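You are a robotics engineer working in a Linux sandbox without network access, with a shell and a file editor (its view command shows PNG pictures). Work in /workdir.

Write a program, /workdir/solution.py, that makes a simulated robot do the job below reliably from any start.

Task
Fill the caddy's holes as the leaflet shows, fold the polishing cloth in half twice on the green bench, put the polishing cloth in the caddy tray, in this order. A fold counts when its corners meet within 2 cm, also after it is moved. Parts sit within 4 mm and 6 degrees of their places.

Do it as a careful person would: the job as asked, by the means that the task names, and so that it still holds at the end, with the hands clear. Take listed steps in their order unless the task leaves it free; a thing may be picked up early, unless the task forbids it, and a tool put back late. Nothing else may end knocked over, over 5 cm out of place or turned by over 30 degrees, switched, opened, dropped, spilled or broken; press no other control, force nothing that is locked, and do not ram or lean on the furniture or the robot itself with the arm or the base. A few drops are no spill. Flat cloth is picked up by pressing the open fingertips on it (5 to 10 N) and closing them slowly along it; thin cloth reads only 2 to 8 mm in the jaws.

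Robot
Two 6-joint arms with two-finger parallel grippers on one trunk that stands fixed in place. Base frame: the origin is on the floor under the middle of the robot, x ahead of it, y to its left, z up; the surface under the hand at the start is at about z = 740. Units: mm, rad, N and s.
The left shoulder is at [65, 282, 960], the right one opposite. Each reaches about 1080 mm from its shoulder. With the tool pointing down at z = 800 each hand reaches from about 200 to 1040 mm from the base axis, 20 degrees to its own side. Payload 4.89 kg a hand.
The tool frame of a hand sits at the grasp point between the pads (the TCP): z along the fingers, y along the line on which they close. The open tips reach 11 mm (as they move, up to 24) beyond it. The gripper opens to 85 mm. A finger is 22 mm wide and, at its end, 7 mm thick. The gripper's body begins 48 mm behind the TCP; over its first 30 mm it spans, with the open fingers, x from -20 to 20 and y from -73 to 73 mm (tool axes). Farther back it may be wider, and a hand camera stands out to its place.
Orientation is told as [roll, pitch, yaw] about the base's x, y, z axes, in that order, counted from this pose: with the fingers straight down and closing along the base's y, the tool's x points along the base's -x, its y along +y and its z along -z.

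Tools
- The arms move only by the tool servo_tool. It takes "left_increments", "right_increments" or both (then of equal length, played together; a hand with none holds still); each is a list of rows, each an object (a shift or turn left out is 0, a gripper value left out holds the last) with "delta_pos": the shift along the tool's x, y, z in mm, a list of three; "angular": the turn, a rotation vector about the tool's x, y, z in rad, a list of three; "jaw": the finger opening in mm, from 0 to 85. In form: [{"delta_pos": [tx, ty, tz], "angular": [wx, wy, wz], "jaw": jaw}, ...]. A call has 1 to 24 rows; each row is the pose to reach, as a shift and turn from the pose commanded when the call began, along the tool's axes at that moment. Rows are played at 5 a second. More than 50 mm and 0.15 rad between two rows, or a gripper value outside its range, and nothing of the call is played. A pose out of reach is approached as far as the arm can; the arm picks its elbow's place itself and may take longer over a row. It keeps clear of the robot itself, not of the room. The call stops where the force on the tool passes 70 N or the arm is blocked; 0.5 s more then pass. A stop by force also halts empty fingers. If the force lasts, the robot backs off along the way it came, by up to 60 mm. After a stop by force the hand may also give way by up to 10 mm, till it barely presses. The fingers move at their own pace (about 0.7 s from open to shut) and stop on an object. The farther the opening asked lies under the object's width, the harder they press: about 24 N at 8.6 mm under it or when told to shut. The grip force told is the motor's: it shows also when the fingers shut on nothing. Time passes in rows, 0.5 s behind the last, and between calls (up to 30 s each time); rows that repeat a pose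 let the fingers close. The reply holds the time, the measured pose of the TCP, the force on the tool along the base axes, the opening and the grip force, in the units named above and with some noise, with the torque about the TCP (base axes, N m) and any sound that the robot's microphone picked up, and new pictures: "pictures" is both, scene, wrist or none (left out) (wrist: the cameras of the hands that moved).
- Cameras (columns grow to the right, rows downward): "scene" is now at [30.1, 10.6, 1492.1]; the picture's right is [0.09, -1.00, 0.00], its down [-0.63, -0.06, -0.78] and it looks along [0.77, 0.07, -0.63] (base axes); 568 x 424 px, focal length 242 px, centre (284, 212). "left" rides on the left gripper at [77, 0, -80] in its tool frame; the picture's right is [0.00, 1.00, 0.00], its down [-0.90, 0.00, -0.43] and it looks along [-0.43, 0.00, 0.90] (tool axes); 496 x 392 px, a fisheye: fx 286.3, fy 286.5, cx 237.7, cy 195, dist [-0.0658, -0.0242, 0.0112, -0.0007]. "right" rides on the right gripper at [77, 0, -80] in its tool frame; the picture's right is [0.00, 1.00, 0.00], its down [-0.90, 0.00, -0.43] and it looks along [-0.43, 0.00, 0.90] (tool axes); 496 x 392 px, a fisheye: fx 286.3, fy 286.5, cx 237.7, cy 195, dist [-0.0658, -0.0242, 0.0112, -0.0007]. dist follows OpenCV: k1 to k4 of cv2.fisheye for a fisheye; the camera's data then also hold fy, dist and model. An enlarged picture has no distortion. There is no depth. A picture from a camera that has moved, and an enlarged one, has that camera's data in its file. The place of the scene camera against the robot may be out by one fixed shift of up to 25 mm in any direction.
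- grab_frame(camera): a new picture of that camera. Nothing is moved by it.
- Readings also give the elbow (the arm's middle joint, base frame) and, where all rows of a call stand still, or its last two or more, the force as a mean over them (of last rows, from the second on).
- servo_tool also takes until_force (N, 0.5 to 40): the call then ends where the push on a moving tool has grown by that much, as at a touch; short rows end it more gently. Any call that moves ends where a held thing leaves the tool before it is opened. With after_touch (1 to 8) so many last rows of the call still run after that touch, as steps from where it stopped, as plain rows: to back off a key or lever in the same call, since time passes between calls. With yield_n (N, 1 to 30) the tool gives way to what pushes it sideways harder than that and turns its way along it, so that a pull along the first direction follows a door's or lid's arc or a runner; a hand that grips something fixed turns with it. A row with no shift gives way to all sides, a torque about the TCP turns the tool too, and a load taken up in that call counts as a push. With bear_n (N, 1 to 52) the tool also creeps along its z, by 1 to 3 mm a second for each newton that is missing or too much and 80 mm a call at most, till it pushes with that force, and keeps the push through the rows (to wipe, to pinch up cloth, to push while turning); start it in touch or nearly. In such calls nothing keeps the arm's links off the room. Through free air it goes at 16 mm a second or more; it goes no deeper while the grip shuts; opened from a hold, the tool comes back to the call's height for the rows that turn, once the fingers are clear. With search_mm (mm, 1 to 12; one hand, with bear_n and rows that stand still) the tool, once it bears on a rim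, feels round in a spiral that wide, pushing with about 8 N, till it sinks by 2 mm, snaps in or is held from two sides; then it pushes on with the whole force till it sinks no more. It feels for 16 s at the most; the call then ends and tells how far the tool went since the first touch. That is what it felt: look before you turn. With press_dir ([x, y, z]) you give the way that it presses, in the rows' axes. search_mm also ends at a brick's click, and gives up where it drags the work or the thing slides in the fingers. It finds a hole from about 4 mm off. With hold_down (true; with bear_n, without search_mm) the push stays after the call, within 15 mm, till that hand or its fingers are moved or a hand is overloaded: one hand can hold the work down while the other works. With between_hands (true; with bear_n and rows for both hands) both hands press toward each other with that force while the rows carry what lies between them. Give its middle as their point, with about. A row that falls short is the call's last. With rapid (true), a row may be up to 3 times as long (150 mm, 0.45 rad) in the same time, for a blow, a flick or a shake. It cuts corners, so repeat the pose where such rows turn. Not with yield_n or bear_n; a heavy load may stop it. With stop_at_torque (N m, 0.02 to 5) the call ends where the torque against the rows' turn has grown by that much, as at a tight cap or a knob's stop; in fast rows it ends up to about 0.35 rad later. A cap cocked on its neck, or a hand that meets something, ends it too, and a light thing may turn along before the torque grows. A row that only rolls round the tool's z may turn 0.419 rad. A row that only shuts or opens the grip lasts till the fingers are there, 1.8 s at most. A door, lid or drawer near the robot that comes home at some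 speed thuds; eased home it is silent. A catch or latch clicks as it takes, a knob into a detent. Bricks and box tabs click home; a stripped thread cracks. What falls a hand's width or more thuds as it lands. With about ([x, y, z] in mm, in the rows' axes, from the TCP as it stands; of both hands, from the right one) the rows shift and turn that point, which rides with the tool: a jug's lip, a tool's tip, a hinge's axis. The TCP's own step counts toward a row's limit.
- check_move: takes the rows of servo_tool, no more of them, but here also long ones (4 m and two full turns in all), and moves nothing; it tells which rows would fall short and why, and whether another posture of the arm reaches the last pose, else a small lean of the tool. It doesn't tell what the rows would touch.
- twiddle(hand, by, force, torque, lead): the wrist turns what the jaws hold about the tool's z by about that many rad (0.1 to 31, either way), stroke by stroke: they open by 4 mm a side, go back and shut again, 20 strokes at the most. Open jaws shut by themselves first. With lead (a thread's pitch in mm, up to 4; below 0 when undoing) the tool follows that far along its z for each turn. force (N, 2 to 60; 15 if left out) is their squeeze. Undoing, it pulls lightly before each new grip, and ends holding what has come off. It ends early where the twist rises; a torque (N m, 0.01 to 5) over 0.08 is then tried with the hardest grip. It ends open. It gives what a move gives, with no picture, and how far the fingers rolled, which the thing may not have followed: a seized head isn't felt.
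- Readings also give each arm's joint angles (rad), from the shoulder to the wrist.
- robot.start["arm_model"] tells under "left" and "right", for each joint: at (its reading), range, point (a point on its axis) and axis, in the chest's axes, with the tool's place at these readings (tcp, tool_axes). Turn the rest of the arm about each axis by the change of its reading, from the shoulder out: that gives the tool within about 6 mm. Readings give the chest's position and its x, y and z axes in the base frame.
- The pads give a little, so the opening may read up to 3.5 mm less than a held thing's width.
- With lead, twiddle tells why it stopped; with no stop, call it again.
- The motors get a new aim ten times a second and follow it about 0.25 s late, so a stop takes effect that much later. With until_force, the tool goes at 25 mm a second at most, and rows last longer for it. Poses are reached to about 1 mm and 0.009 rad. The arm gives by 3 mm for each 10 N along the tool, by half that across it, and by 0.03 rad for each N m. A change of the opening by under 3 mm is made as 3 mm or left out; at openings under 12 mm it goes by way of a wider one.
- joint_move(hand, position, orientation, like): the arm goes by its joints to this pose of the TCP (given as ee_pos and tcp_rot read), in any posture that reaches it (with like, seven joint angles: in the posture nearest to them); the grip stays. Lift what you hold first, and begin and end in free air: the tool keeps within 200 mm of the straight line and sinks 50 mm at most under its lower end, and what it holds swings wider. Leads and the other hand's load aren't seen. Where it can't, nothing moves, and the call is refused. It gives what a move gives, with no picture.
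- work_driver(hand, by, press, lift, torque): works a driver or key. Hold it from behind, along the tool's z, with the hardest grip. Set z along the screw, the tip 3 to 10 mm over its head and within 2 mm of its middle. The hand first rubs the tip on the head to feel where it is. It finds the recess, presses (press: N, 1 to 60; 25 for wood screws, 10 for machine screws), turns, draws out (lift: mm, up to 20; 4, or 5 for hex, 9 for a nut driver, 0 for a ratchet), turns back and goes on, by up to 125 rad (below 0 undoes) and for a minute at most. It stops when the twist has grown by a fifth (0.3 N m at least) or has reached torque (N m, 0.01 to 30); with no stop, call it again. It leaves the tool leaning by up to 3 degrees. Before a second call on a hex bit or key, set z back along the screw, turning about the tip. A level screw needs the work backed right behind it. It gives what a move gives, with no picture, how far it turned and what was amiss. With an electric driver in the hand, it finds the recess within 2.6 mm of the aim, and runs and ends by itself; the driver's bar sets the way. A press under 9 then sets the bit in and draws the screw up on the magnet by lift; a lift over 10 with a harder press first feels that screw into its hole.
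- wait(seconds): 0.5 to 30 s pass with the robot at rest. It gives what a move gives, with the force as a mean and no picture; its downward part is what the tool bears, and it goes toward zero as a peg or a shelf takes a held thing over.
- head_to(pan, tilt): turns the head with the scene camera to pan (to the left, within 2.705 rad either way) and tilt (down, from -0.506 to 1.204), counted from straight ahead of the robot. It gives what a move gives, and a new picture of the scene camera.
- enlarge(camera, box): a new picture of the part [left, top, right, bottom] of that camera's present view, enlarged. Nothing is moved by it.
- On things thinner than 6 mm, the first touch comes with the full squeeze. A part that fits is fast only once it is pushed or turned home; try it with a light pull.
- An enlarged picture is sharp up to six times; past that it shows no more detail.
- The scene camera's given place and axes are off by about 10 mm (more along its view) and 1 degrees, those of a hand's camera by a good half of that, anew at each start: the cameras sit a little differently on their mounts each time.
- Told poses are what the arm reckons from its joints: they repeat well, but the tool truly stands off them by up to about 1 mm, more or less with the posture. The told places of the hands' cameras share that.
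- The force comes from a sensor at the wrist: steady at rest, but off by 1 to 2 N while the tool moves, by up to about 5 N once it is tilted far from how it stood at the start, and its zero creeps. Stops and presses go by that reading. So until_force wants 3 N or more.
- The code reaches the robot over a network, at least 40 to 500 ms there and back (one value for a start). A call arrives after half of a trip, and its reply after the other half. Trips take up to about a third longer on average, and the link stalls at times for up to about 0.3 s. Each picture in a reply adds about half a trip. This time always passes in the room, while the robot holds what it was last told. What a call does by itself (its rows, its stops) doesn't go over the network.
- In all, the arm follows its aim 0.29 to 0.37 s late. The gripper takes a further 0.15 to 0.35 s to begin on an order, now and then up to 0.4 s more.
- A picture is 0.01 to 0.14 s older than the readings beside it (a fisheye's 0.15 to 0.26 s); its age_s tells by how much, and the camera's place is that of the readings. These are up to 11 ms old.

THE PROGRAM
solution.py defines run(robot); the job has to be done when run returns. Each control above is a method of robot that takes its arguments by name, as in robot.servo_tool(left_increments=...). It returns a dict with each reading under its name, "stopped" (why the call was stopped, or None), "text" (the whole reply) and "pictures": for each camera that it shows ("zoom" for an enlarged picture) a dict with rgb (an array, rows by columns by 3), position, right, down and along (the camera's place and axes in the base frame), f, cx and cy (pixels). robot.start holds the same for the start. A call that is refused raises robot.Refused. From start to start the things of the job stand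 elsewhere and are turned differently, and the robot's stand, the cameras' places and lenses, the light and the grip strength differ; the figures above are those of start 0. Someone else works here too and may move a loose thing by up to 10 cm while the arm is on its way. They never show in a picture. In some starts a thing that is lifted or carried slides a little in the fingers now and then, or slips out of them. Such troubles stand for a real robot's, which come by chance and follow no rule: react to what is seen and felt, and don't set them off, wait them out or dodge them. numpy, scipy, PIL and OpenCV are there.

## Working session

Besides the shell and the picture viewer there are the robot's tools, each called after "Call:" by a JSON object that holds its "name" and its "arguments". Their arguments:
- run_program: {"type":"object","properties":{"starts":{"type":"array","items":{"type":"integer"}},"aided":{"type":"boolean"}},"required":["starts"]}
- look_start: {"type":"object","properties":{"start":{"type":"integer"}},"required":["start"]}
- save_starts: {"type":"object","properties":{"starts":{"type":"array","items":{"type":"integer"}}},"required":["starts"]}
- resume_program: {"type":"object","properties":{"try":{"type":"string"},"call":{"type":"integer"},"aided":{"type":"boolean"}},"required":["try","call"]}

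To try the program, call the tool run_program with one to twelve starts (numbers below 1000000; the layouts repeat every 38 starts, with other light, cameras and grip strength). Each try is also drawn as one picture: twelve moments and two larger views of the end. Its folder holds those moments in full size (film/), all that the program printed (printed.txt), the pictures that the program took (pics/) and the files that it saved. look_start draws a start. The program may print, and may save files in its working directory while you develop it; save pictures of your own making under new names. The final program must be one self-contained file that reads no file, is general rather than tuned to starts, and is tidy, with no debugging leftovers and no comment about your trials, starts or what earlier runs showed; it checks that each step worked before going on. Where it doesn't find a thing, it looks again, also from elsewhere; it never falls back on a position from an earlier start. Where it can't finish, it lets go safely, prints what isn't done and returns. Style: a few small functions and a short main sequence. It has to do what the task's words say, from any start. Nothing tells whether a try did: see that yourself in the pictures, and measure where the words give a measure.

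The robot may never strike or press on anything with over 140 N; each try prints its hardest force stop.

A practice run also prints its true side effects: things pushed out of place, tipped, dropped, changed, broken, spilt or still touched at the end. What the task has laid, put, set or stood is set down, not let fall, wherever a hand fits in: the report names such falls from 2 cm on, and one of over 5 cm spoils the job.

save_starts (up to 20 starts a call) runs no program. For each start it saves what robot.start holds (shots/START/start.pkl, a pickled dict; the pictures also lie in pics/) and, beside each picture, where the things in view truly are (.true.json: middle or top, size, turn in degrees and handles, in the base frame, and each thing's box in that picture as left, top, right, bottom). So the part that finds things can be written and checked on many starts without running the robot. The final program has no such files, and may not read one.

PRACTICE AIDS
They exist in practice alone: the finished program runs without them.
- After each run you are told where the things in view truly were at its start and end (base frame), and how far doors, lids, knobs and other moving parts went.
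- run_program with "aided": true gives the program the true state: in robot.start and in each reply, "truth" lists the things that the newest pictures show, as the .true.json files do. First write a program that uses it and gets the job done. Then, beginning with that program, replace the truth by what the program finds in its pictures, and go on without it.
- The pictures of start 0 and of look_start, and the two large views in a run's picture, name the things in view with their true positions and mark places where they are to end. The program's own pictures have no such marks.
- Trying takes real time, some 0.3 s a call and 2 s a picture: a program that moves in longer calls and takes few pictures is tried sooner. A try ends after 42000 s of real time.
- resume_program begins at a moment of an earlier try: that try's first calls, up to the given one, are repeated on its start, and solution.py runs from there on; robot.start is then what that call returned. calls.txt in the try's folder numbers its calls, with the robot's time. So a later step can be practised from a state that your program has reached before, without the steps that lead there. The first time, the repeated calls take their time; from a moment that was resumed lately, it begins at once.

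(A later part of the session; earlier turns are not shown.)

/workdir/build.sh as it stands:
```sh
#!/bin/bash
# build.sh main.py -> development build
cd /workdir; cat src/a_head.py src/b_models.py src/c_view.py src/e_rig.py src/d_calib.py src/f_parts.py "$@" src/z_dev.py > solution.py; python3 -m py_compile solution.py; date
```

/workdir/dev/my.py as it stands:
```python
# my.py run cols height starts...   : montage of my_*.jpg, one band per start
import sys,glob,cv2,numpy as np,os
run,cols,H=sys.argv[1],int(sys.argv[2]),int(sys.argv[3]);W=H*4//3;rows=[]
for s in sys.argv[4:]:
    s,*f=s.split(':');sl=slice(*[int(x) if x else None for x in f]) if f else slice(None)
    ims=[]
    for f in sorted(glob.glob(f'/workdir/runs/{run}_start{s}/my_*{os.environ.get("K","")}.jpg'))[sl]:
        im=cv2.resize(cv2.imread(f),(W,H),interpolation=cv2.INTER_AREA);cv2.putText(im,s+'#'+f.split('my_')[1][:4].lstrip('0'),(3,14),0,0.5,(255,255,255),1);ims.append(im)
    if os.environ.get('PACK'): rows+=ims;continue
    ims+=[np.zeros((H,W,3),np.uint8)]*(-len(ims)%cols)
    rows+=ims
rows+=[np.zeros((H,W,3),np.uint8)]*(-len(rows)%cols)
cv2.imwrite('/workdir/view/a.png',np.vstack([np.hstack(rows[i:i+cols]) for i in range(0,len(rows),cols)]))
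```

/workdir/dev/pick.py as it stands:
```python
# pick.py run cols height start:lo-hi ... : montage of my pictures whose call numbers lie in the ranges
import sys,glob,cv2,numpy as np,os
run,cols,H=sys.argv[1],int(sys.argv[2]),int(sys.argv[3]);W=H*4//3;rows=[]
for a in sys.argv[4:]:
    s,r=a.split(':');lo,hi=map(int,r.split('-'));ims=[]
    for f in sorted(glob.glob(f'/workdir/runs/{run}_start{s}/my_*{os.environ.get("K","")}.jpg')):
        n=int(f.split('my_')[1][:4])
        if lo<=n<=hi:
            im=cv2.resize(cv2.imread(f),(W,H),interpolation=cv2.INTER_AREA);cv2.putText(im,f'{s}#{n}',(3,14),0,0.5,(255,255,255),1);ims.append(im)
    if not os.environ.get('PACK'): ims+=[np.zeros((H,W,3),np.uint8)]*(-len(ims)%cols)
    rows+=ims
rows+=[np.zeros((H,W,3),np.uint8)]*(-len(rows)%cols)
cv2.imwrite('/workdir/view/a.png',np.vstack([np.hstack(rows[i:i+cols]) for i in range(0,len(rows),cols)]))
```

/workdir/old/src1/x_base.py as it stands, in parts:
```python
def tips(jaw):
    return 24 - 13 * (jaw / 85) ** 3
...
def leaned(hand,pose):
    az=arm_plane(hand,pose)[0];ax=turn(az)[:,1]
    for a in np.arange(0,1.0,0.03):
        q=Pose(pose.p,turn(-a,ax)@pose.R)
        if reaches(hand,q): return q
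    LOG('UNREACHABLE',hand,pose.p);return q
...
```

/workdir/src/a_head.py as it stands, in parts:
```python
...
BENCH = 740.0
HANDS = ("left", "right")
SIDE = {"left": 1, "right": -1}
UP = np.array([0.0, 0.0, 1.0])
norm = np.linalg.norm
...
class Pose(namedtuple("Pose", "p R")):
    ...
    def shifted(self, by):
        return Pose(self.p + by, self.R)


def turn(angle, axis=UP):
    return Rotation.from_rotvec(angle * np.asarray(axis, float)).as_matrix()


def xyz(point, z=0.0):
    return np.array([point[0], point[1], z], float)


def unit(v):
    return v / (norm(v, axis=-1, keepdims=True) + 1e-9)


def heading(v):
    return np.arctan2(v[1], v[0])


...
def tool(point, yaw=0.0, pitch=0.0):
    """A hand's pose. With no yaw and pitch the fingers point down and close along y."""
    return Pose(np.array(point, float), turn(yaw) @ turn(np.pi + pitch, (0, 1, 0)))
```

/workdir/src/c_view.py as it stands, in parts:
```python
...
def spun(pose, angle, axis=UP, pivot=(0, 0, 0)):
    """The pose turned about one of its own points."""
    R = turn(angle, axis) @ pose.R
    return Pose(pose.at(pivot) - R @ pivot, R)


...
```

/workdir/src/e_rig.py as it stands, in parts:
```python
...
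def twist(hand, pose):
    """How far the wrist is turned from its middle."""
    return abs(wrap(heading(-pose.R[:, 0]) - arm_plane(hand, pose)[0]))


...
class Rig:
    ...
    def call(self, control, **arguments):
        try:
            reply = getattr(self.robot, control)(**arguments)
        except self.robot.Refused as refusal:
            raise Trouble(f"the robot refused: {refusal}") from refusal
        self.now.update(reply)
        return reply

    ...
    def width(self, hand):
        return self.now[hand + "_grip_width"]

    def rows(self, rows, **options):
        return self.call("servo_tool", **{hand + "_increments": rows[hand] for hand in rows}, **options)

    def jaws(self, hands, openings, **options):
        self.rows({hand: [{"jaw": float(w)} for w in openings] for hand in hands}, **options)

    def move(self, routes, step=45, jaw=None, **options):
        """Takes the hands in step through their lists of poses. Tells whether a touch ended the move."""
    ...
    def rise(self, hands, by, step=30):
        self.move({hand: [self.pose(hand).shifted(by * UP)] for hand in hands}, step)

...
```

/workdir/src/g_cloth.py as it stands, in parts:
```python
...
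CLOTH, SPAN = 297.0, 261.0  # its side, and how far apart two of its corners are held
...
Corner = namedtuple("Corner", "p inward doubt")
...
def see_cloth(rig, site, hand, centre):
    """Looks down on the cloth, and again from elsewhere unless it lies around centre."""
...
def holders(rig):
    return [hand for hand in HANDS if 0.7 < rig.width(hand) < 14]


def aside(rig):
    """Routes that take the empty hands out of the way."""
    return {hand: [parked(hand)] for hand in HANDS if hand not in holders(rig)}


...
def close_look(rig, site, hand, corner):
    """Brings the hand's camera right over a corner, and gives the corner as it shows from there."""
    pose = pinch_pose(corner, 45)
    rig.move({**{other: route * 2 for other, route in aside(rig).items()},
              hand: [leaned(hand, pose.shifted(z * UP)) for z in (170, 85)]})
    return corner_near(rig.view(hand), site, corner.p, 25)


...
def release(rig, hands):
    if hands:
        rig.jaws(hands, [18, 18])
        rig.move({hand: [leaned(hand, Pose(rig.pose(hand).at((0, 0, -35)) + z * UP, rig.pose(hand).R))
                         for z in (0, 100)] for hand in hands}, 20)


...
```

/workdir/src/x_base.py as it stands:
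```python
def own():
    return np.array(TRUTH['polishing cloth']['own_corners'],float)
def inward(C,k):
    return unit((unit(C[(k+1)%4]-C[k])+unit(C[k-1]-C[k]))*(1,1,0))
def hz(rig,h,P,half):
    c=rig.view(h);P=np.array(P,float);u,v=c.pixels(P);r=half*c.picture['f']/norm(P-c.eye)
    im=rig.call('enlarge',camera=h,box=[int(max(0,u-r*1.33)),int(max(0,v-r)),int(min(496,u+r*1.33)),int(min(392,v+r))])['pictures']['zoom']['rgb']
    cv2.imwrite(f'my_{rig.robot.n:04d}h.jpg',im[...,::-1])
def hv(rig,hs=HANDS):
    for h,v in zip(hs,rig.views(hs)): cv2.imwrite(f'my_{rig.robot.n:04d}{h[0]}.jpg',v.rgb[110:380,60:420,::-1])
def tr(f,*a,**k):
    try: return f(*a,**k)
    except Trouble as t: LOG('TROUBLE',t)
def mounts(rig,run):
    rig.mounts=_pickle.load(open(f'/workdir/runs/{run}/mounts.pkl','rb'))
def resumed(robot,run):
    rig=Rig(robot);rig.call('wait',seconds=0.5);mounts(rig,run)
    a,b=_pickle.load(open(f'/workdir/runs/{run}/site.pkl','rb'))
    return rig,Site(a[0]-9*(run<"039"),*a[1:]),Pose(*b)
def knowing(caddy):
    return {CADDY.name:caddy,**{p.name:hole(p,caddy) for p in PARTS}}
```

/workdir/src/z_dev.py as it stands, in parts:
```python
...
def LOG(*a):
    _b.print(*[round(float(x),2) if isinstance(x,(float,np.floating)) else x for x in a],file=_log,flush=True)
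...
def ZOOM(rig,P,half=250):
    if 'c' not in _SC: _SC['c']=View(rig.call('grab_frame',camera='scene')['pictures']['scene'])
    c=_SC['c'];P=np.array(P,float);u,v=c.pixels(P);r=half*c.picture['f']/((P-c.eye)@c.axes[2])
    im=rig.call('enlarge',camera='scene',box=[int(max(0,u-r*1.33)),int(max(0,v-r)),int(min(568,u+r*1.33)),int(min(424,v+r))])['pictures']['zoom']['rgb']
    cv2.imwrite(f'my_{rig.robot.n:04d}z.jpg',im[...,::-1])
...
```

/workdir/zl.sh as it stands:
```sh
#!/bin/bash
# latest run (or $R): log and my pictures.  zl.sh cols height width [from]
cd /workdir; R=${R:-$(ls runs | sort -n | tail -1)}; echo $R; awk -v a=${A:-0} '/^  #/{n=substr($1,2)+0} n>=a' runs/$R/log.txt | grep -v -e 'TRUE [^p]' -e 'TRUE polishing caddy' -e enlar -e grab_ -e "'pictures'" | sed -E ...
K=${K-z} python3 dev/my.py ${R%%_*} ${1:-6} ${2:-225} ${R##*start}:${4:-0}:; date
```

View /workdir/view/a.png

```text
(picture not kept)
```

```bash
cd /workdir; for r in 009_start1 012_start1 016_start1 020_start1 024_start1 031_start2 034_start2; do echo "=== $r"; awk '/^def run\(robot\)/{c++} c==1&&/^import time as _time/{exit} c==1{print}' runs/$r/solution.py | cut -c1-170 | head -16; done
```

```text
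=== 009_start1
def run(robot):
    rig=Rig(robot)
    zoom(rig,[660,210,760],130)
    C=own()
    xpinch(rig,{'left':(C[0]+(14,-12,0),-0.7)},36)
    go(rig,left=[(690,280,860),(700,200,1200)])
    zoom(rig,[700,200,1000],250)
    go(rig,left=[(700,0,1150),(700,20,1100),(700,390,790),(700,420,767)],step=25)
    drop(rig,['left'])
    zoom(rig,[700,220,760],220)
    C=own()
    d=unit(C[0]-C[2])
    y=near_yaw(heading(d))
    xpinch(rig,{'left':(C[0]-20*d,heading(-d)),'right':(C[2]+20*d,heading(d))},30)
    go(rig,left=[tool((740,390,1050),-np.pi/2)],right=[tool((740,20,1050),np.pi/2)])
    zoom(rig,[740,200,950],250)
=== 012_start1
def run(robot):
    rig=Rig(robot);rig.call('wait',seconds=0.5)
    rig.move({'right':[parked('right')],'left':[tool((630,205,850))]})
    for inset,op,bear,dy in ((20,70,7,0),(30,45,10,0),(38,60,7,0),(30,40,7,np.pi/2)):
        C=own();d=inward(C,1)
        ok=trial(rig,'left',C[1]+inset*d,heading(d)+dy,op,bear,pics=(op*0.6,op*0.3))
        LOG('OK',ok)
        rig.rise(['left'],-33);rig.jaws(['left'],[10,20,30,45]);rig.rise(['left'],35)
=== 016_start1
def run(robot):
    rig=Rig(robot);rig.call('wait',seconds=0.5)
    go2(rig,left=[(650,322,1200,-90)],right=[(650,78,1200,90)])
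    rig.jaws(['right'],[30,60,60])
    rig.move({'right':[parked('right')],'left':[tool((650,150,1230),-np.pi/2)]})
    for yaw in (-135,-45,45,135):
        go2(rig,left=[(650,150,1230,yaw)]*3)
        zoom(rig,[650,150,1020],190)
        zoom(rig,own()[2],70)
        zoom(rig,own()[0],70)
=== 020_start1
def run(robot):
    rig=Rig(robot);rig.call('wait',seconds=0.5)
    rig.move({'right':[tool((700,130,830),np.pi/2),tool((700,130,768),np.pi/2)],'left':[tool((800,315,830),-np.pi/2),tool((800,315,768),-np.pi/2)]},jaw=0)
    rig.rows({'right':[{}]*4},bear_n=12,hold_down=True)
    R=rig.pose('left').R
    rig.rows({'left':[{}]*3+[{'delta_pos':(np.array([8*k,1*k,0])@R).tolist()} for k in range(1,19)]},bear_n=2)
    zoom(rig,[750,200,745],170)
    rig.rise(['left'],60)
    rig.move({'left':[tool((710,310,830),-np.pi/2),tool((710,310,768),-np.pi/2)]})
    rig.rows({'left':[{}]*3+[{'delta_pos':(np.array([-8*k,2*k,0])@R).tolist()} for k in range(1,14)]},bear_n=2)
    rig.rise(HANDS,80)
    zoom(rig,[750,200,745],170)
    C=own()
    for k in (0,1):
        rig.move({'left':[tool(xyz(C[k],825),-1.2,-0.3)],'right':[parked('right')]},jaw=85)
        hz(rig,'left',C[k],60)
=== 024_start1
def run(robot):
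    rig=Rig(robot);rig.call('wait',seconds=0.5)
    L=246;z0=764;d=254
    both(rig,[(570,z0+L+20),(600,z0+L-10),(640,z0+L-25),(620+L/2,z0+L/2)],d)
    zoom(rig,[700,200,795],170)
    C=own();x0=(C[1][0]+C[2][0])/2
    both(rig,[(x0+L/4+10,z0+L/4+15),(x0,z0+8)],d,step=15)
    zoom(rig,[700,200,745],170)
    rig.jaws(HANDS,[15,30,30]);rig.rise(HANDS,120)
    zoom(rig,[700,200,745],170)
    O=top(rig,(700,200))
    lo,hi=O.min(0),O.max(0);LOG(lo,hi)
    xm=(lo[0]+hi[0])/2
    xpinch(rig,{'left':((xm,hi[1]-28),0)},50)
    zoom(rig,[700,200,745],170)
    ym=(lo[1]+hi[1])/2;r=hi[1]-ym-40
=== 031_start2
def run(robot):
    rig=begin(robot);yaws=np.radians([-45,45])
    for n in range(2):
        poses=tpinch(rig,near())
        foot=np.array([560,220,BENCH]);span=270
        rig.move(together(hoist_route(poses,foot+(CLOTH+25)*UP,0,span,yaws)),35)
        for span in (270,277,284):
            rig.move(together([abreast(foot+(CLOTH+25)*UP,0,span,yaws)]*4))
        span=278
        ZOOM(rig,foot+170*UP,200);L=CLOTH
        way = ((0, L + 25), (10, L - 10), (45, L - 30), (L, 30), (L + 25, 8))
        rig.move(together([abreast(foot + (x, 0, z), 0, span, yaws) for x, z in way]), 30)
        release(rig,HANDS);top(rig);ZOOM(rig,own().mean(0),170)
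=== 034_start2
def run(robot):
    rig=begin(robot);C=own();P=C[2]
    rig.move({'left':[parked('left')],'right':[tool((640,60,900),0.8)]})
    for yaw in (0.8,-0.4,2.0):
        rig.move({'right':[fingertips(xyz(P,BENCH+30)+25*turn(yaw)[:,0],yaw,-0.4,85)]});hz(rig,'right',xyz(P,748),35)
    # press it flat
    rig.move({'right':[fingertips(xyz(P,BENCH+40),0.8)]},jaw=0);rig.jaws(['right'],[0,0])
    rig.move({'right':[fingertips(xyz(P,BENCH+4),0.8)]},10);rig.jaws(['right'],[0]*6,bear_n=10);rig.rise(['right'],40)
    rig.move({'right':[fingertips(xyz(P,BENCH+30)+25*turn(0.8)[:,0],0.8,-0.4,85)]},jaw=85);hz(rig,'right',xyz(P,748),35)
    for n,(inset,to) in enumerate(((6,8),(6,4),(0,0),(-4,0))):
        C=own();LOG('== inset',inset,to);u=inward(C,1)
        p=fingertips(xyz(C[1]+inset*u,BENCH+3),heading(u),0,44)
        if n==0: approach(rig,{'left':p.shifted(40*UP)},44)
        else: rig.move({'left':[p.shifted(20*UP)]})
        lpinch(rig,{'left':p},44,to);hz(rig,'left',xyz(p.p,745),30)
        tr(rig.rise,['left'],45)
```

```bash
cd /workdir && cp src/x1.py old/x_flip.py && cat >> src/x_base.py <<'E'
def tipzoom(rig,h):
    im=rig.call('enlarge',camera=h,box=[158,150,318,270])['pictures']['zoom']['rgb']
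    cv2.imwrite(f'my_{rig.robot.n:04d}h.jpg',im[...,::-1])
def scrape(rig,hand,point,inward,depth=22,opening=40,tilt=0.0,bear=7,pics=False):
    s=min((1,-1),key=lambda s:twist(hand,tool(point,heading(inward)-s*np.pi/2)))
    pose=tool(xyz(point+(depth-opening/2)*inward,BENCH+6+tips(opening)),heading(inward)-s*np.pi/2)
    pose=spun(pose,tilt,np.cross(inward,UP),(0,0,tips(opening)))
    rig.move({hand:[pose.shifted(30*UP)]},20,jaw=opening)
    rig.move({hand:[pose]},5,until_force=6)
    rig.rows({hand:[{}]*5},bear_n=bear)
    for ws in ([np.arange(opening-4,11,-4.),[8,4,0,0,0,0]] if pics else [list(np.arange(opening-4,3,-4.))+[0]*4]):
        w0=rig.width(hand)
        rig.rows({hand:[{'jaw':float(w),'delta_pos':((w0-w)/2*inward@pose.R).tolist()} for w in ws]},bear_n=bear)
        if pics: tipzoom(rig,hand)
E
cat > src/x1.py <<'E'
RUN='050_start0'
def run(robot):
    rig,site,caddy=resumed(robot,RUN)
    for depth,tilt,bear in ((24,0.06,7),(24,0.15,7),(16,0.1,7),(30,0.1,4)):
        C=own();D=close_look(rig,site,'left',Corner(xyz(C[0],742),turn(0.3)[:,0],0))
        LOG('==',depth,tilt,bear)
        scrape(rig,'left',D.p,D.inward,depth,44,tilt,bear,True)
        rig.rise(['left'],40);tipzoom(rig,'left')
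        rig.rise(['left'],-36,10);rig.jaws(['left'],[30,30]);rig.rise(['left'],60)
    close_look(rig,site,'left',Corner(xyz(own()[0],742),turn(0.3)[:,0],0))
E
./build.sh src/g_cloth.py src/x_base.py src/x1.py
```

```text
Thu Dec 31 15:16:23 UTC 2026
```

Call:
{"name": "resume_program", "arguments": {"try": "050_start0", "call": 191, "aided": true}}

```text
start 0: the program ran to its end; ended at 520 s after 59 calls; force stops 0; side effects: none; picture: runs/054_start0/film.png
truly, at the start (base frame, mm): polishing caddy middle [767.0, -276.0, 754.0], turned -172.0 degrees; shellac bottle middle [718.0, -39.0, 798.0], turned -84.0 degrees; oil dropper middle [851.0, 420.0, 791.0], turned -8.0 degrees; beeswax jar middle [902.0, 326.0, 767.0], turned -168.0 degrees; cork block middle [847.0, 226.0, 762.0], turned -57.0 degrees; polishing cloth middle [637.0, 325.0, 760.0], its own corners [[568.0, 421.0, 741.0], [669.0, 353.0, 741.0], [614.0, 224.0, 741.0], [697.0, 249.0, 746.0]], 18% lying open; green bench top [878.0, 80.0, 740.0], turned -90.0 degrees; caddy tray top [761.0, -238.0, 746.0], turned -172.0 degrees
truly, at the end (base frame, mm): polishing caddy middle [767.0, -276.0, 754.0], turned -172.0 degrees; shellac bottle middle [860.0, -374.0, 804.0], turned -106.0 degrees; oil dropper middle [813.0, -380.0, 797.0], turned -79.0 degrees; beeswax jar middle [757.0, -387.0, 773.0], turned 140.0 degrees; cork block middle [699.0, -395.0, 768.0], turned -172.0 degrees; polishing cloth middle [633.0, 100.0, 742.0], its own corners [[652.0, 247.0, 749.0], [650.0, 247.0, 751.0], [495.0, 16.0, 736.0], [501.0, 15.0, 731.0]], 50% lying open; green bench top [878.0, 80.0, 740.0], turned -90.0 degrees; caddy tray top [761.0, -238.0, 746.0], turned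 -172.0 degrees; leaflet middle [1034.0, 7.0, 873.0], turned -96.0 degrees
real 216
```

```bash
cd /workdir && K='' ./zl.sh 8 170 170 0 | sed -E 's/\],\[[45][0-9]{2},.*//' | cut -c1-70 | paste -sd' ' | sed 's/==/\n==/g; s/   */ /g'
```

```text
054_start0 T [[637,270,748],[637,263,746 #1 wait t=438/1 {'seconds': 0.5} #2 L9 [679 283 850] a17 w17 R9 [539 -519 1119] a0 w17 CLOSE [637. 270.] (638,270) d0 off[1. 7.] 
== 24 0.06 7 #4 L4 [637 268 798] [-3 0 12] w43 #5 L7 [638 268 767] [-4 0 12] F[0.2 0.0 0.1] w43 {'until_force': 6} T [[637,271,745],[637,264,744 #6 L5 [638 268 763] [-3 0 12] F[-1.8 -0.1 7.3] w44 {'bear_n': 7} T [[637,270,746],[637,264,745 #7 L8 [641 253 765] [-4 0 12] F[-0.8 1.4 8.0] w11 {'bear_n': 7} T [[640,257,742],[640,257,743 T [[640,257,742],[640,256,743 #9 L6 [642 247 765] [-4 0 12] F[-0.9 1.2 7.9] w2.0 {'bear_n': 7} T [[642,248,740],[642,246,749 #11 L2 [642 246 803] [-4 0 12] w1.7 T [[643,255,751],[641,245,785 T [[643,255,751],[641,245,786 #13 L4 [642 246 767] [-4 0 12] w1.7 T [[642,258,742],[642,245,749 #14 L2 [642 246 767] [-4 0 12] w29 T [[642,262,741],[639,255,749 #15 L3 [642 246 827] [-4 0 12] w29 T [[642,259,749],[639,255,750 #16 L5 [685 273 850] a17 w29 R5 [539 -519 1120] a0 w17 CLOSE [642. 259.] (643,260) d43 off[1. 6.] 
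== 24 0.15 7 #18 L4 [642 260 797] [-8 0 13] w43 #19 L6 [642 260 767] [-8 0 13] F[0.2 -0.1 0.1] w43 {'until_force': #20 L5 [643 260 766] [-8 0 13] F[-1.8 0.2 5.8] w43 {'bear_n': 7} #21 L8 [646 245 766] [-8 0 14] F[-2.1 3.7 6.3] w11 {'bear_n': 7} T [[645,248,750],[642,247,754 #23 L6 [647 239 765] [-9 0 14] F[-0.3 1.5 5.7] w2.0 {'bear_n': 7} T [[648,237,750],[645,237,757 #25 L2 [647 238 803] [-9 0 14] w2.0 T [[647,236,788],[644,236,794 T [[647,236,788],[644,236,795 #27 L4 [647 238 767] [-9 0 14] w2.0 T [[647,237,751],[644,236,758 #28 L2 [647 239 767] [-9 0 14] w30 T [[646,251,751],[644,250,753 #29 L3 [647 238 827] [-9 0 14] w30 T [[646,252,750],[644,251,752 #30 L5 [689 264 850] a17 w30 R5 [540 -520 1119] a0 w17 CLOSE [646. 252.] (645,252) d64 off[1. 1.] 
== 16 0.1 7 #32 L4 [642 259 798] [-6 0 14] w43 #33 L7 [643 259 767] [-6 0 14] F[0.1 0.0 0.3] w43 {'until_force': 6 #34 L5 [642 259 765] [-6 0 14] F[-1.2 0.6 5.8] w44 {'bear_n': 7} #35 L8 [647 244 765] [-6 0 14] F[-0.6 3.7 5.4] w12 {'bear_n': 7} T [[647,248,746],[644,248,751 #37 L6 [649 237 765] [-6 0 14] F[0.1 1.7 5.5] w2.3 {'bear_n': 7} T [[650,236,747],[648,236,754 T [[650,236,746],[648,236,754 #39 L2 [648 237 803] [-6 0 14] w2.3 T [[649,236,784],[647,235,791 #41 L4 [648 237 767] [-6 0 14] w2.3 T [[650,236,749],[647,235,756 #42 L2 [648 237 767] [-6 0 14] w30 T [[644,237,751],[647,235,751 #43 L3 [648 237 827] [-6 0 14] w30 T [[649,251,749],[648,249,751 #44 L5 [692 264 850] a17 w30 R5 [540 -520 1119] a0 w17 CLOSE [649. 251.] (649,252) d52 off[1. 3.] 
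== 30 0.1 4 #46 L4 [650 246 798] [-6 0 16] w44 #47 L7 [650 246 768] [-6 0 16] F[0.1 0.2 0.3] w44 {'until_force': 6 #48 L5 [651 245 764] [-6 0 16] F[-0.9 0.3 4.8] w44 {'bear_n': 4} T [[649,252,748],[648,249,750 #49 L8 [655 230 765] [-6 0 16] F[-0.9 1.8 3.0] w11 {'bear_n': 4} T [[654,234,751],[651,232,760 #51 L6 [657 224 765] [-6 0 16] F[-0.1 1.9 3.8] w2.0 {'bear_n': 4} T [[656,223,756],[653,223,765 #53 L2 [656 224 804] [-6 0 16] w2.0 T [[656,224,795],[653,223,804 T [[656,223,795],[653,223,804 #55 L4 [656 224 768] [-6 0 16] w2.0 T [[656,223,759],[653,223,768 #56 L2 [656 224 768] [-6 0 16] w30 T [[654,237,759],[654,237,764 #57 L3 [656 224 828] [-6 0 16] w30 T [[652,247,749],[650,247,751 #58 L5 [695 260 850] a17 w30 R5 [540 -520 1120] a0 w17 CLOSE [652. 247.] (651,248) d47 off[1. 1.] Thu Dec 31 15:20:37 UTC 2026
```

View /workdir/view/a.png

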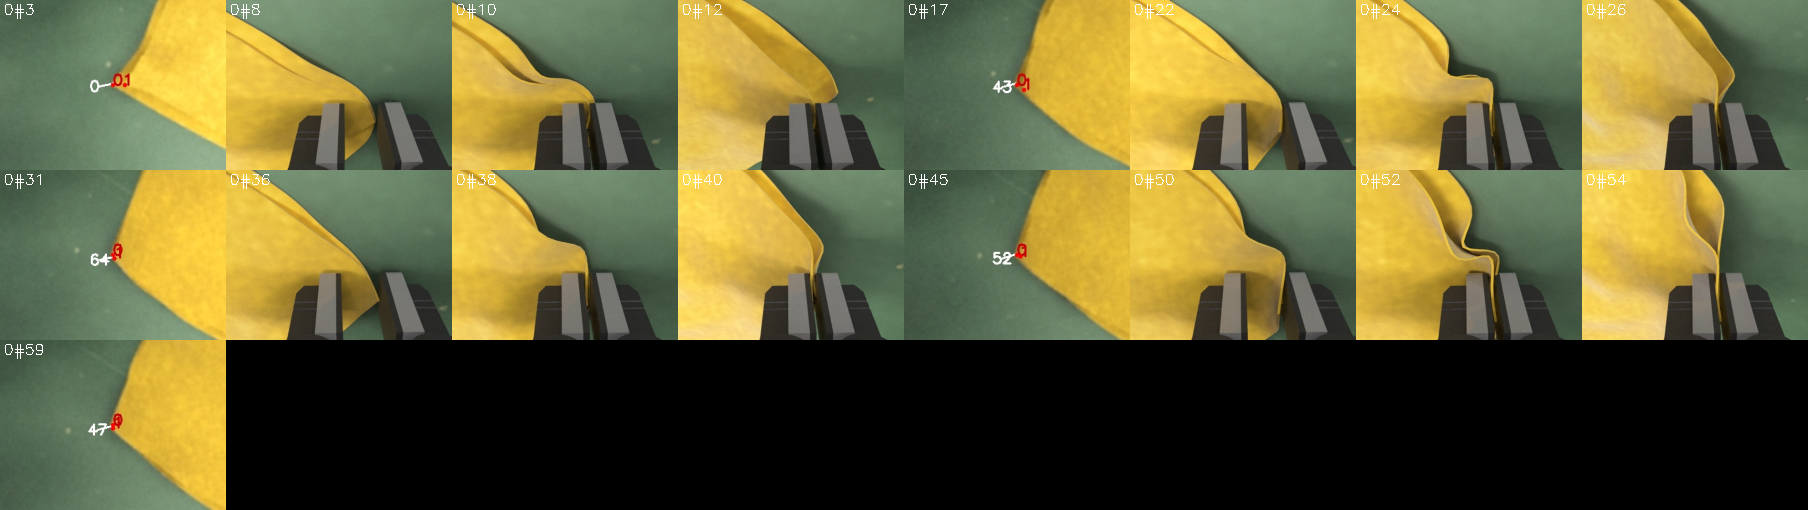

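```bash
cd /workdir && PACK=1 K=s python3 dev/pick.py 050 5 280 2:213-213 4:170-170 4:193-193 4:236-236 4:262-262 4:276-276 9:184-184 9:239-239 9:311-311 10:187-187 15:195-205 21:190-195 0:161-161 19:358-358 12:125-145; for a in 2:213 4:170 4:193 4:236 4:262 4:276 9:184 9:239 9:311; do s=${a%:*}; awk -v a=${a#*:} '/TRUE polishing cloth/{l=$0} $1=="#"a{print a, l; exit}' runs/050_start$s/log.txt | sed 's/TRUE polishing cloth//; s/, /,/g'; done
```

```text
213        [[641,357,741],[724,84,750],[917,116,787],[872,365,741]] 0.72 787.0
170        [[878,153,764],[662,161,741],[657,-73,747],[872,-17,744]] 0.71 767.0
193        [[595,134,752],[881,179,749],[883,-66,752],[643,-30,741]] 0.78 764.0
236        [[878,-79,750],[654,-27,763],[668,132,742],[889,170,775]] 0.74 775.0
262        [[639,-28,758],[733,227,762],[861,146,753],[874,-82,764]] 0.74 776.0
276        [[872,178,767],[662,205,741],[650,-81,747],[875,-68,765]] 0.75 767.0
184        [[682,-32,741],[970,-70,746],[926,185,751],[703,192,755]] 0.83 759.0
239        [[697,-83,748],[934,-66,752],[1001,160,752],[750,190,753]] 0.74 775.0
311        [[685,-53,748],[944,-88,757],[938,170,758],[772,215,763]] 0.78 773.0
```

View /workdir/view/a.png

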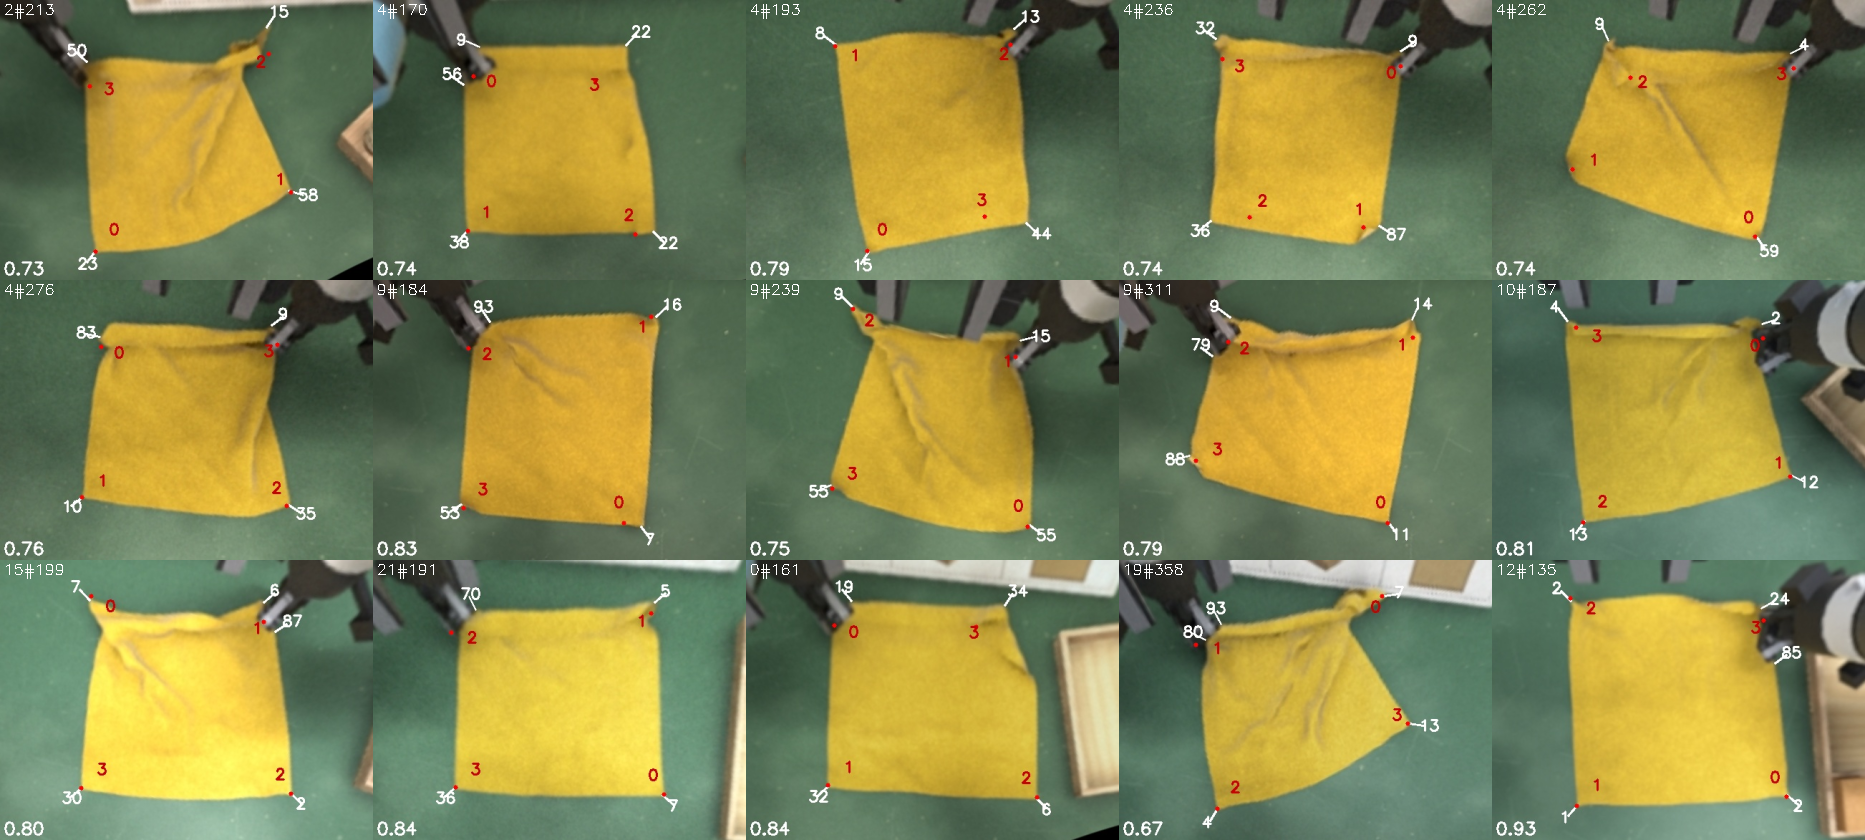

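```bash
cd /workdir && cat > src/x1.py <<'E'
RUN='050_start0'
def two(rig,site,span,way,step=30):
    y=site.right+160
    rig.move({h:[leaned(h,spun(tool((site.front+x,y+s*span/2,BENCH+tips(0)+z),-s*np.pi/2),t,(0,1,0),(0,0,tips(0)))) for x,z,t in way] for h,s in SIDE.items()},step)
def run(robot):
    rig,site,caddy=resumed(robot,RUN)
    release(rig,holders(rig))
    for depth,tilt,bear in ((16,0.06,7),(22,0.06,7),(12,0.06,7)):
        C=own();i=sorted(np.argsort(C[:,0])[:2],key=lambda k:-C[k,1])
        LOG('==',depth,tilt,bear)
        e=unit(xyz(C[i[0]]-C[i[1]]));u=np.cross(e,UP)
        for h,k in zip(HANDS,i):
            c=close_look(rig,site,h,Corner(xyz(C[k],742),unit(u-SIDE[h]*e),0))
            scrape(rig,h,c.p-SIDE[h]*22*e,u,depth,36,tilt,bear);tipzoom(rig,h)
        if len(holders(rig))<2: release(rig,HANDS);continue
        span=norm(rig.pose('left').p-rig.pose('right').p)-5
        two(rig,site,span,[(130,120,0),(25,CLOTH+20,0)])
        ZOOM(rig,(site.front+20,site.right+165,BENCH+170),190);tipzoom(rig,'left')
        two(rig,site,span,[(-80,CLOTH+10,0),(-80,150,0),(180,150,0),(320,10,0)])
        release(rig,HANDS);rig.move(aside(rig));ZOOM(rig,own().mean(0),170)
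        see_cloth(rig,site,'left',own().mean(0))
E
./build.sh src/g_cloth.py src/x_base.py src/x1.py
```

```text
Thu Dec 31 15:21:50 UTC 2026
```

Call:
{"name": "resume_program", "arguments": {"try": "050_start0", "call": 161, "aided": true}}

```text
start 0: the program ran to its end; ended at 397 s after 18 calls; force stops 0; side effects: none; picture: runs/055_start0/film.png
truly, at the start (base frame, mm): polishing caddy middle [767.0, -276.0, 754.0], turned -172.0 degrees; shellac bottle middle [718.0, -39.0, 798.0], turned -84.0 degrees; oil dropper middle [851.0, 420.0, 791.0], turned -8.0 degrees; beeswax jar middle [902.0, 326.0, 767.0], turned -168.0 degrees; cork block middle [847.0, 226.0, 762.0], turned -57.0 degrees; polishing cloth middle [637.0, 325.0, 760.0], its own corners [[568.0, 421.0, 741.0], [669.0, 353.0, 741.0], [614.0, 224.0, 741.0], [697.0, 249.0, 746.0]], 18% lying open; green bench top [878.0, 80.0, 740.0], turned -90.0 degrees; caddy tray top [761.0, -238.0, 746.0], turned -172.0 degrees
truly, at the end (base frame, mm): polishing caddy middle [767.0, -276.0, 754.0], turned -172.0 degrees; shellac bottle middle [860.0, -374.0, 804.0], turned -106.0 degrees; oil dropper middle [813.0, -380.0, 797.0], turned -79.0 degrees; beeswax jar middle [757.0, -387.0, 773.0], turned 140.0 degrees; cork block middle [699.0, -395.0, 768.0], turned -172.0 degrees; polishing cloth middle [785.0, 60.0, 742.0], its own corners [[871.0, 194.0, 757.0], [654.0, 201.0, 741.0], [637.0, -86.0, 741.0], [873.0, -4.0, 753.0]], 83% lying open; green bench top [878.0, 80.0, 740.0], turned -90.0 degrees; caddy tray top [761.0, -238.0, 746.0], turned -172.0 degrees; leaflet middle [1034.0, 7.0, 873.0], turned -96.0 degrees
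CRASH  held thing left the tool; the commanded pose is now the measured one

real 82
```

```bash
cd /workdir && K='' ./zl.sh 8 170 170 0 | grep -e == -e SHEET -e "bear.*" -e stopp -e CRASH -e UTC | grep -v "[LR]5 " | cut -c1-130
```

```text
== 16 0.06 7
  #9 L12 [665 180 765] [  4   0 -94] F[-2.0 -0.2 7.7] w4.3 {'bear_n': 7}
  #16 R12 [651 -65 765] [-4  0 87] F[-1.0 -0.5 6.7] w3.3 {'bear_n': 7}
  #18 L13 [660 199 823] [  2   0 -92] w0.0 R13 [653 -44 823] [-2  0 88] w0.0  stopped in row 3 (left hand): the held thing left th
CRASH Traceback (most recent call last):
    raise Trouble(stopped)
<run_path>.Trouble: stopped in row 3 (left hand): the held thing left the tool; the commanded pose is now the measured one
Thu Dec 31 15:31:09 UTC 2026
```

View /workdir/view/a.png

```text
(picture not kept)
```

```bash
cd /workdir && python3 - <<'E'
s=open('src/x1.py').read()
s=s.replace("for depth,tilt,bear in ((16,0.06,7),(22,0.06,7),(12,0.06,7)):","for depth,op,tilt,bear in ((30,30,0,7),(38,40,0,7),(24,20,0,7)):").replace("u,depth,36,tilt,bear)","u,depth,op,tilt,bear)")
s=s.replace("        two(rig,site,span,[(130,120,0),(25,CLOTH+20,0)])\n","        tr(two,rig,site,span,[(130,120,0),(25,CLOTH+20,0)])\n        if len(holders(rig))<2: release(rig,HANDS);continue\n")
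open('src/x1.py','w').write(s)
E
./build.sh src/g_cloth.py src/x_base.py src/x1.py
```

```text
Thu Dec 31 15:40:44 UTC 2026
```

Call:
{"name": "resume_program", "arguments": {"try": "050_start0", "call": 161, "aided": true}}

```text
start 0: the program ran to its end; ended at 500 s after 70 calls; force stops 0; side effects: none; picture: runs/056_start0/film.png
truly, at the start (base frame, mm): polishing caddy middle [767.0, -276.0, 754.0], turned -172.0 degrees; shellac bottle middle [718.0, -39.0, 798.0], turned -84.0 degrees; oil dropper middle [851.0, 420.0, 791.0], turned -8.0 degrees; beeswax jar middle [902.0, 326.0, 767.0], turned -168.0 degrees; cork block middle [847.0, 226.0, 762.0], turned -57.0 degrees; polishing cloth middle [637.0, 325.0, 760.0], its own corners [[568.0, 421.0, 741.0], [669.0, 353.0, 741.0], [614.0, 224.0, 741.0], [697.0, 249.0, 746.0]], 18% lying open; green bench top [878.0, 80.0, 740.0], turned -90.0 degrees; caddy tray top [761.0, -238.0, 746.0], turned -172.0 degrees
truly, at the end (base frame, mm): polishing caddy middle [767.0, -276.0, 754.0], turned -172.0 degrees; shellac bottle middle [860.0, -374.0, 804.0], turned -106.0 degrees; oil dropper middle [813.0, -380.0, 797.0], turned -79.0 degrees; beeswax jar middle [757.0, -387.0, 773.0], turned 140.0 degrees; cork block middle [699.0, -395.0, 768.0], turned -172.0 degrees; polishing cloth middle [739.0, 98.0, 742.0], its own corners [[880.0, 234.0, 741.0], [605.0, 244.0, 741.0], [591.0, -45.0, 741.0], [875.0, -47.0, 741.0]], 97% lying open; green bench top [878.0, 80.0, 740.0], turned -90.0 degrees; caddy tray top [761.0, -238.0, 746.0], turned -172.0 degrees; leaflet middle [1034.0, 7.0, 873.0], turned -96.0 degrees
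real 364
```

```bash
cd /workdir && K='' ./zl.sh 8 170 170 0 | grep -e == -e SHEET -e "bear.*" -e stopp -e CRASH -e UTC | grep -v "[LR]5 " | cut -c1-130
```

```text
== 30 0 7
  #9 L10 [679 179 766] a-94 F[-1.7 -0.5 7.5] w2.6 {'bear_n': 7}
  #16 R10 [665 -64 765] a87 F[-1.8 0.0 8.1] w2.0 {'bear_n': 7}
SHEET 0.99 (879,-47) d0 (598,261) d2 (584,-29) d13 (881,241) d46
== 38 0 7
  #35 L13 [636 236 765] a-92 F[-1.5 0.7 7.1] w2.6 {'bear_n': 7}
  #42 R13 [619 2.7 765] a88 F[-1.1 0.6 6.7] w2.3 {'bear_n': 7}
SHEET 0.98 (878,-48) d5 (595,-54) d23 (604,239) d32 (886,228) d61
== 24 0 7
  #60 L8 [626 217 765] a-91 F[-1.4 0.1 5.3] w1.7 {'bear_n': 7}
  #67 R8 [610 -23 765] a88 F[-0.8 -0.6 6.4] w0.0 {'bear_n': 7}
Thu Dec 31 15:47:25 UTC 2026
```

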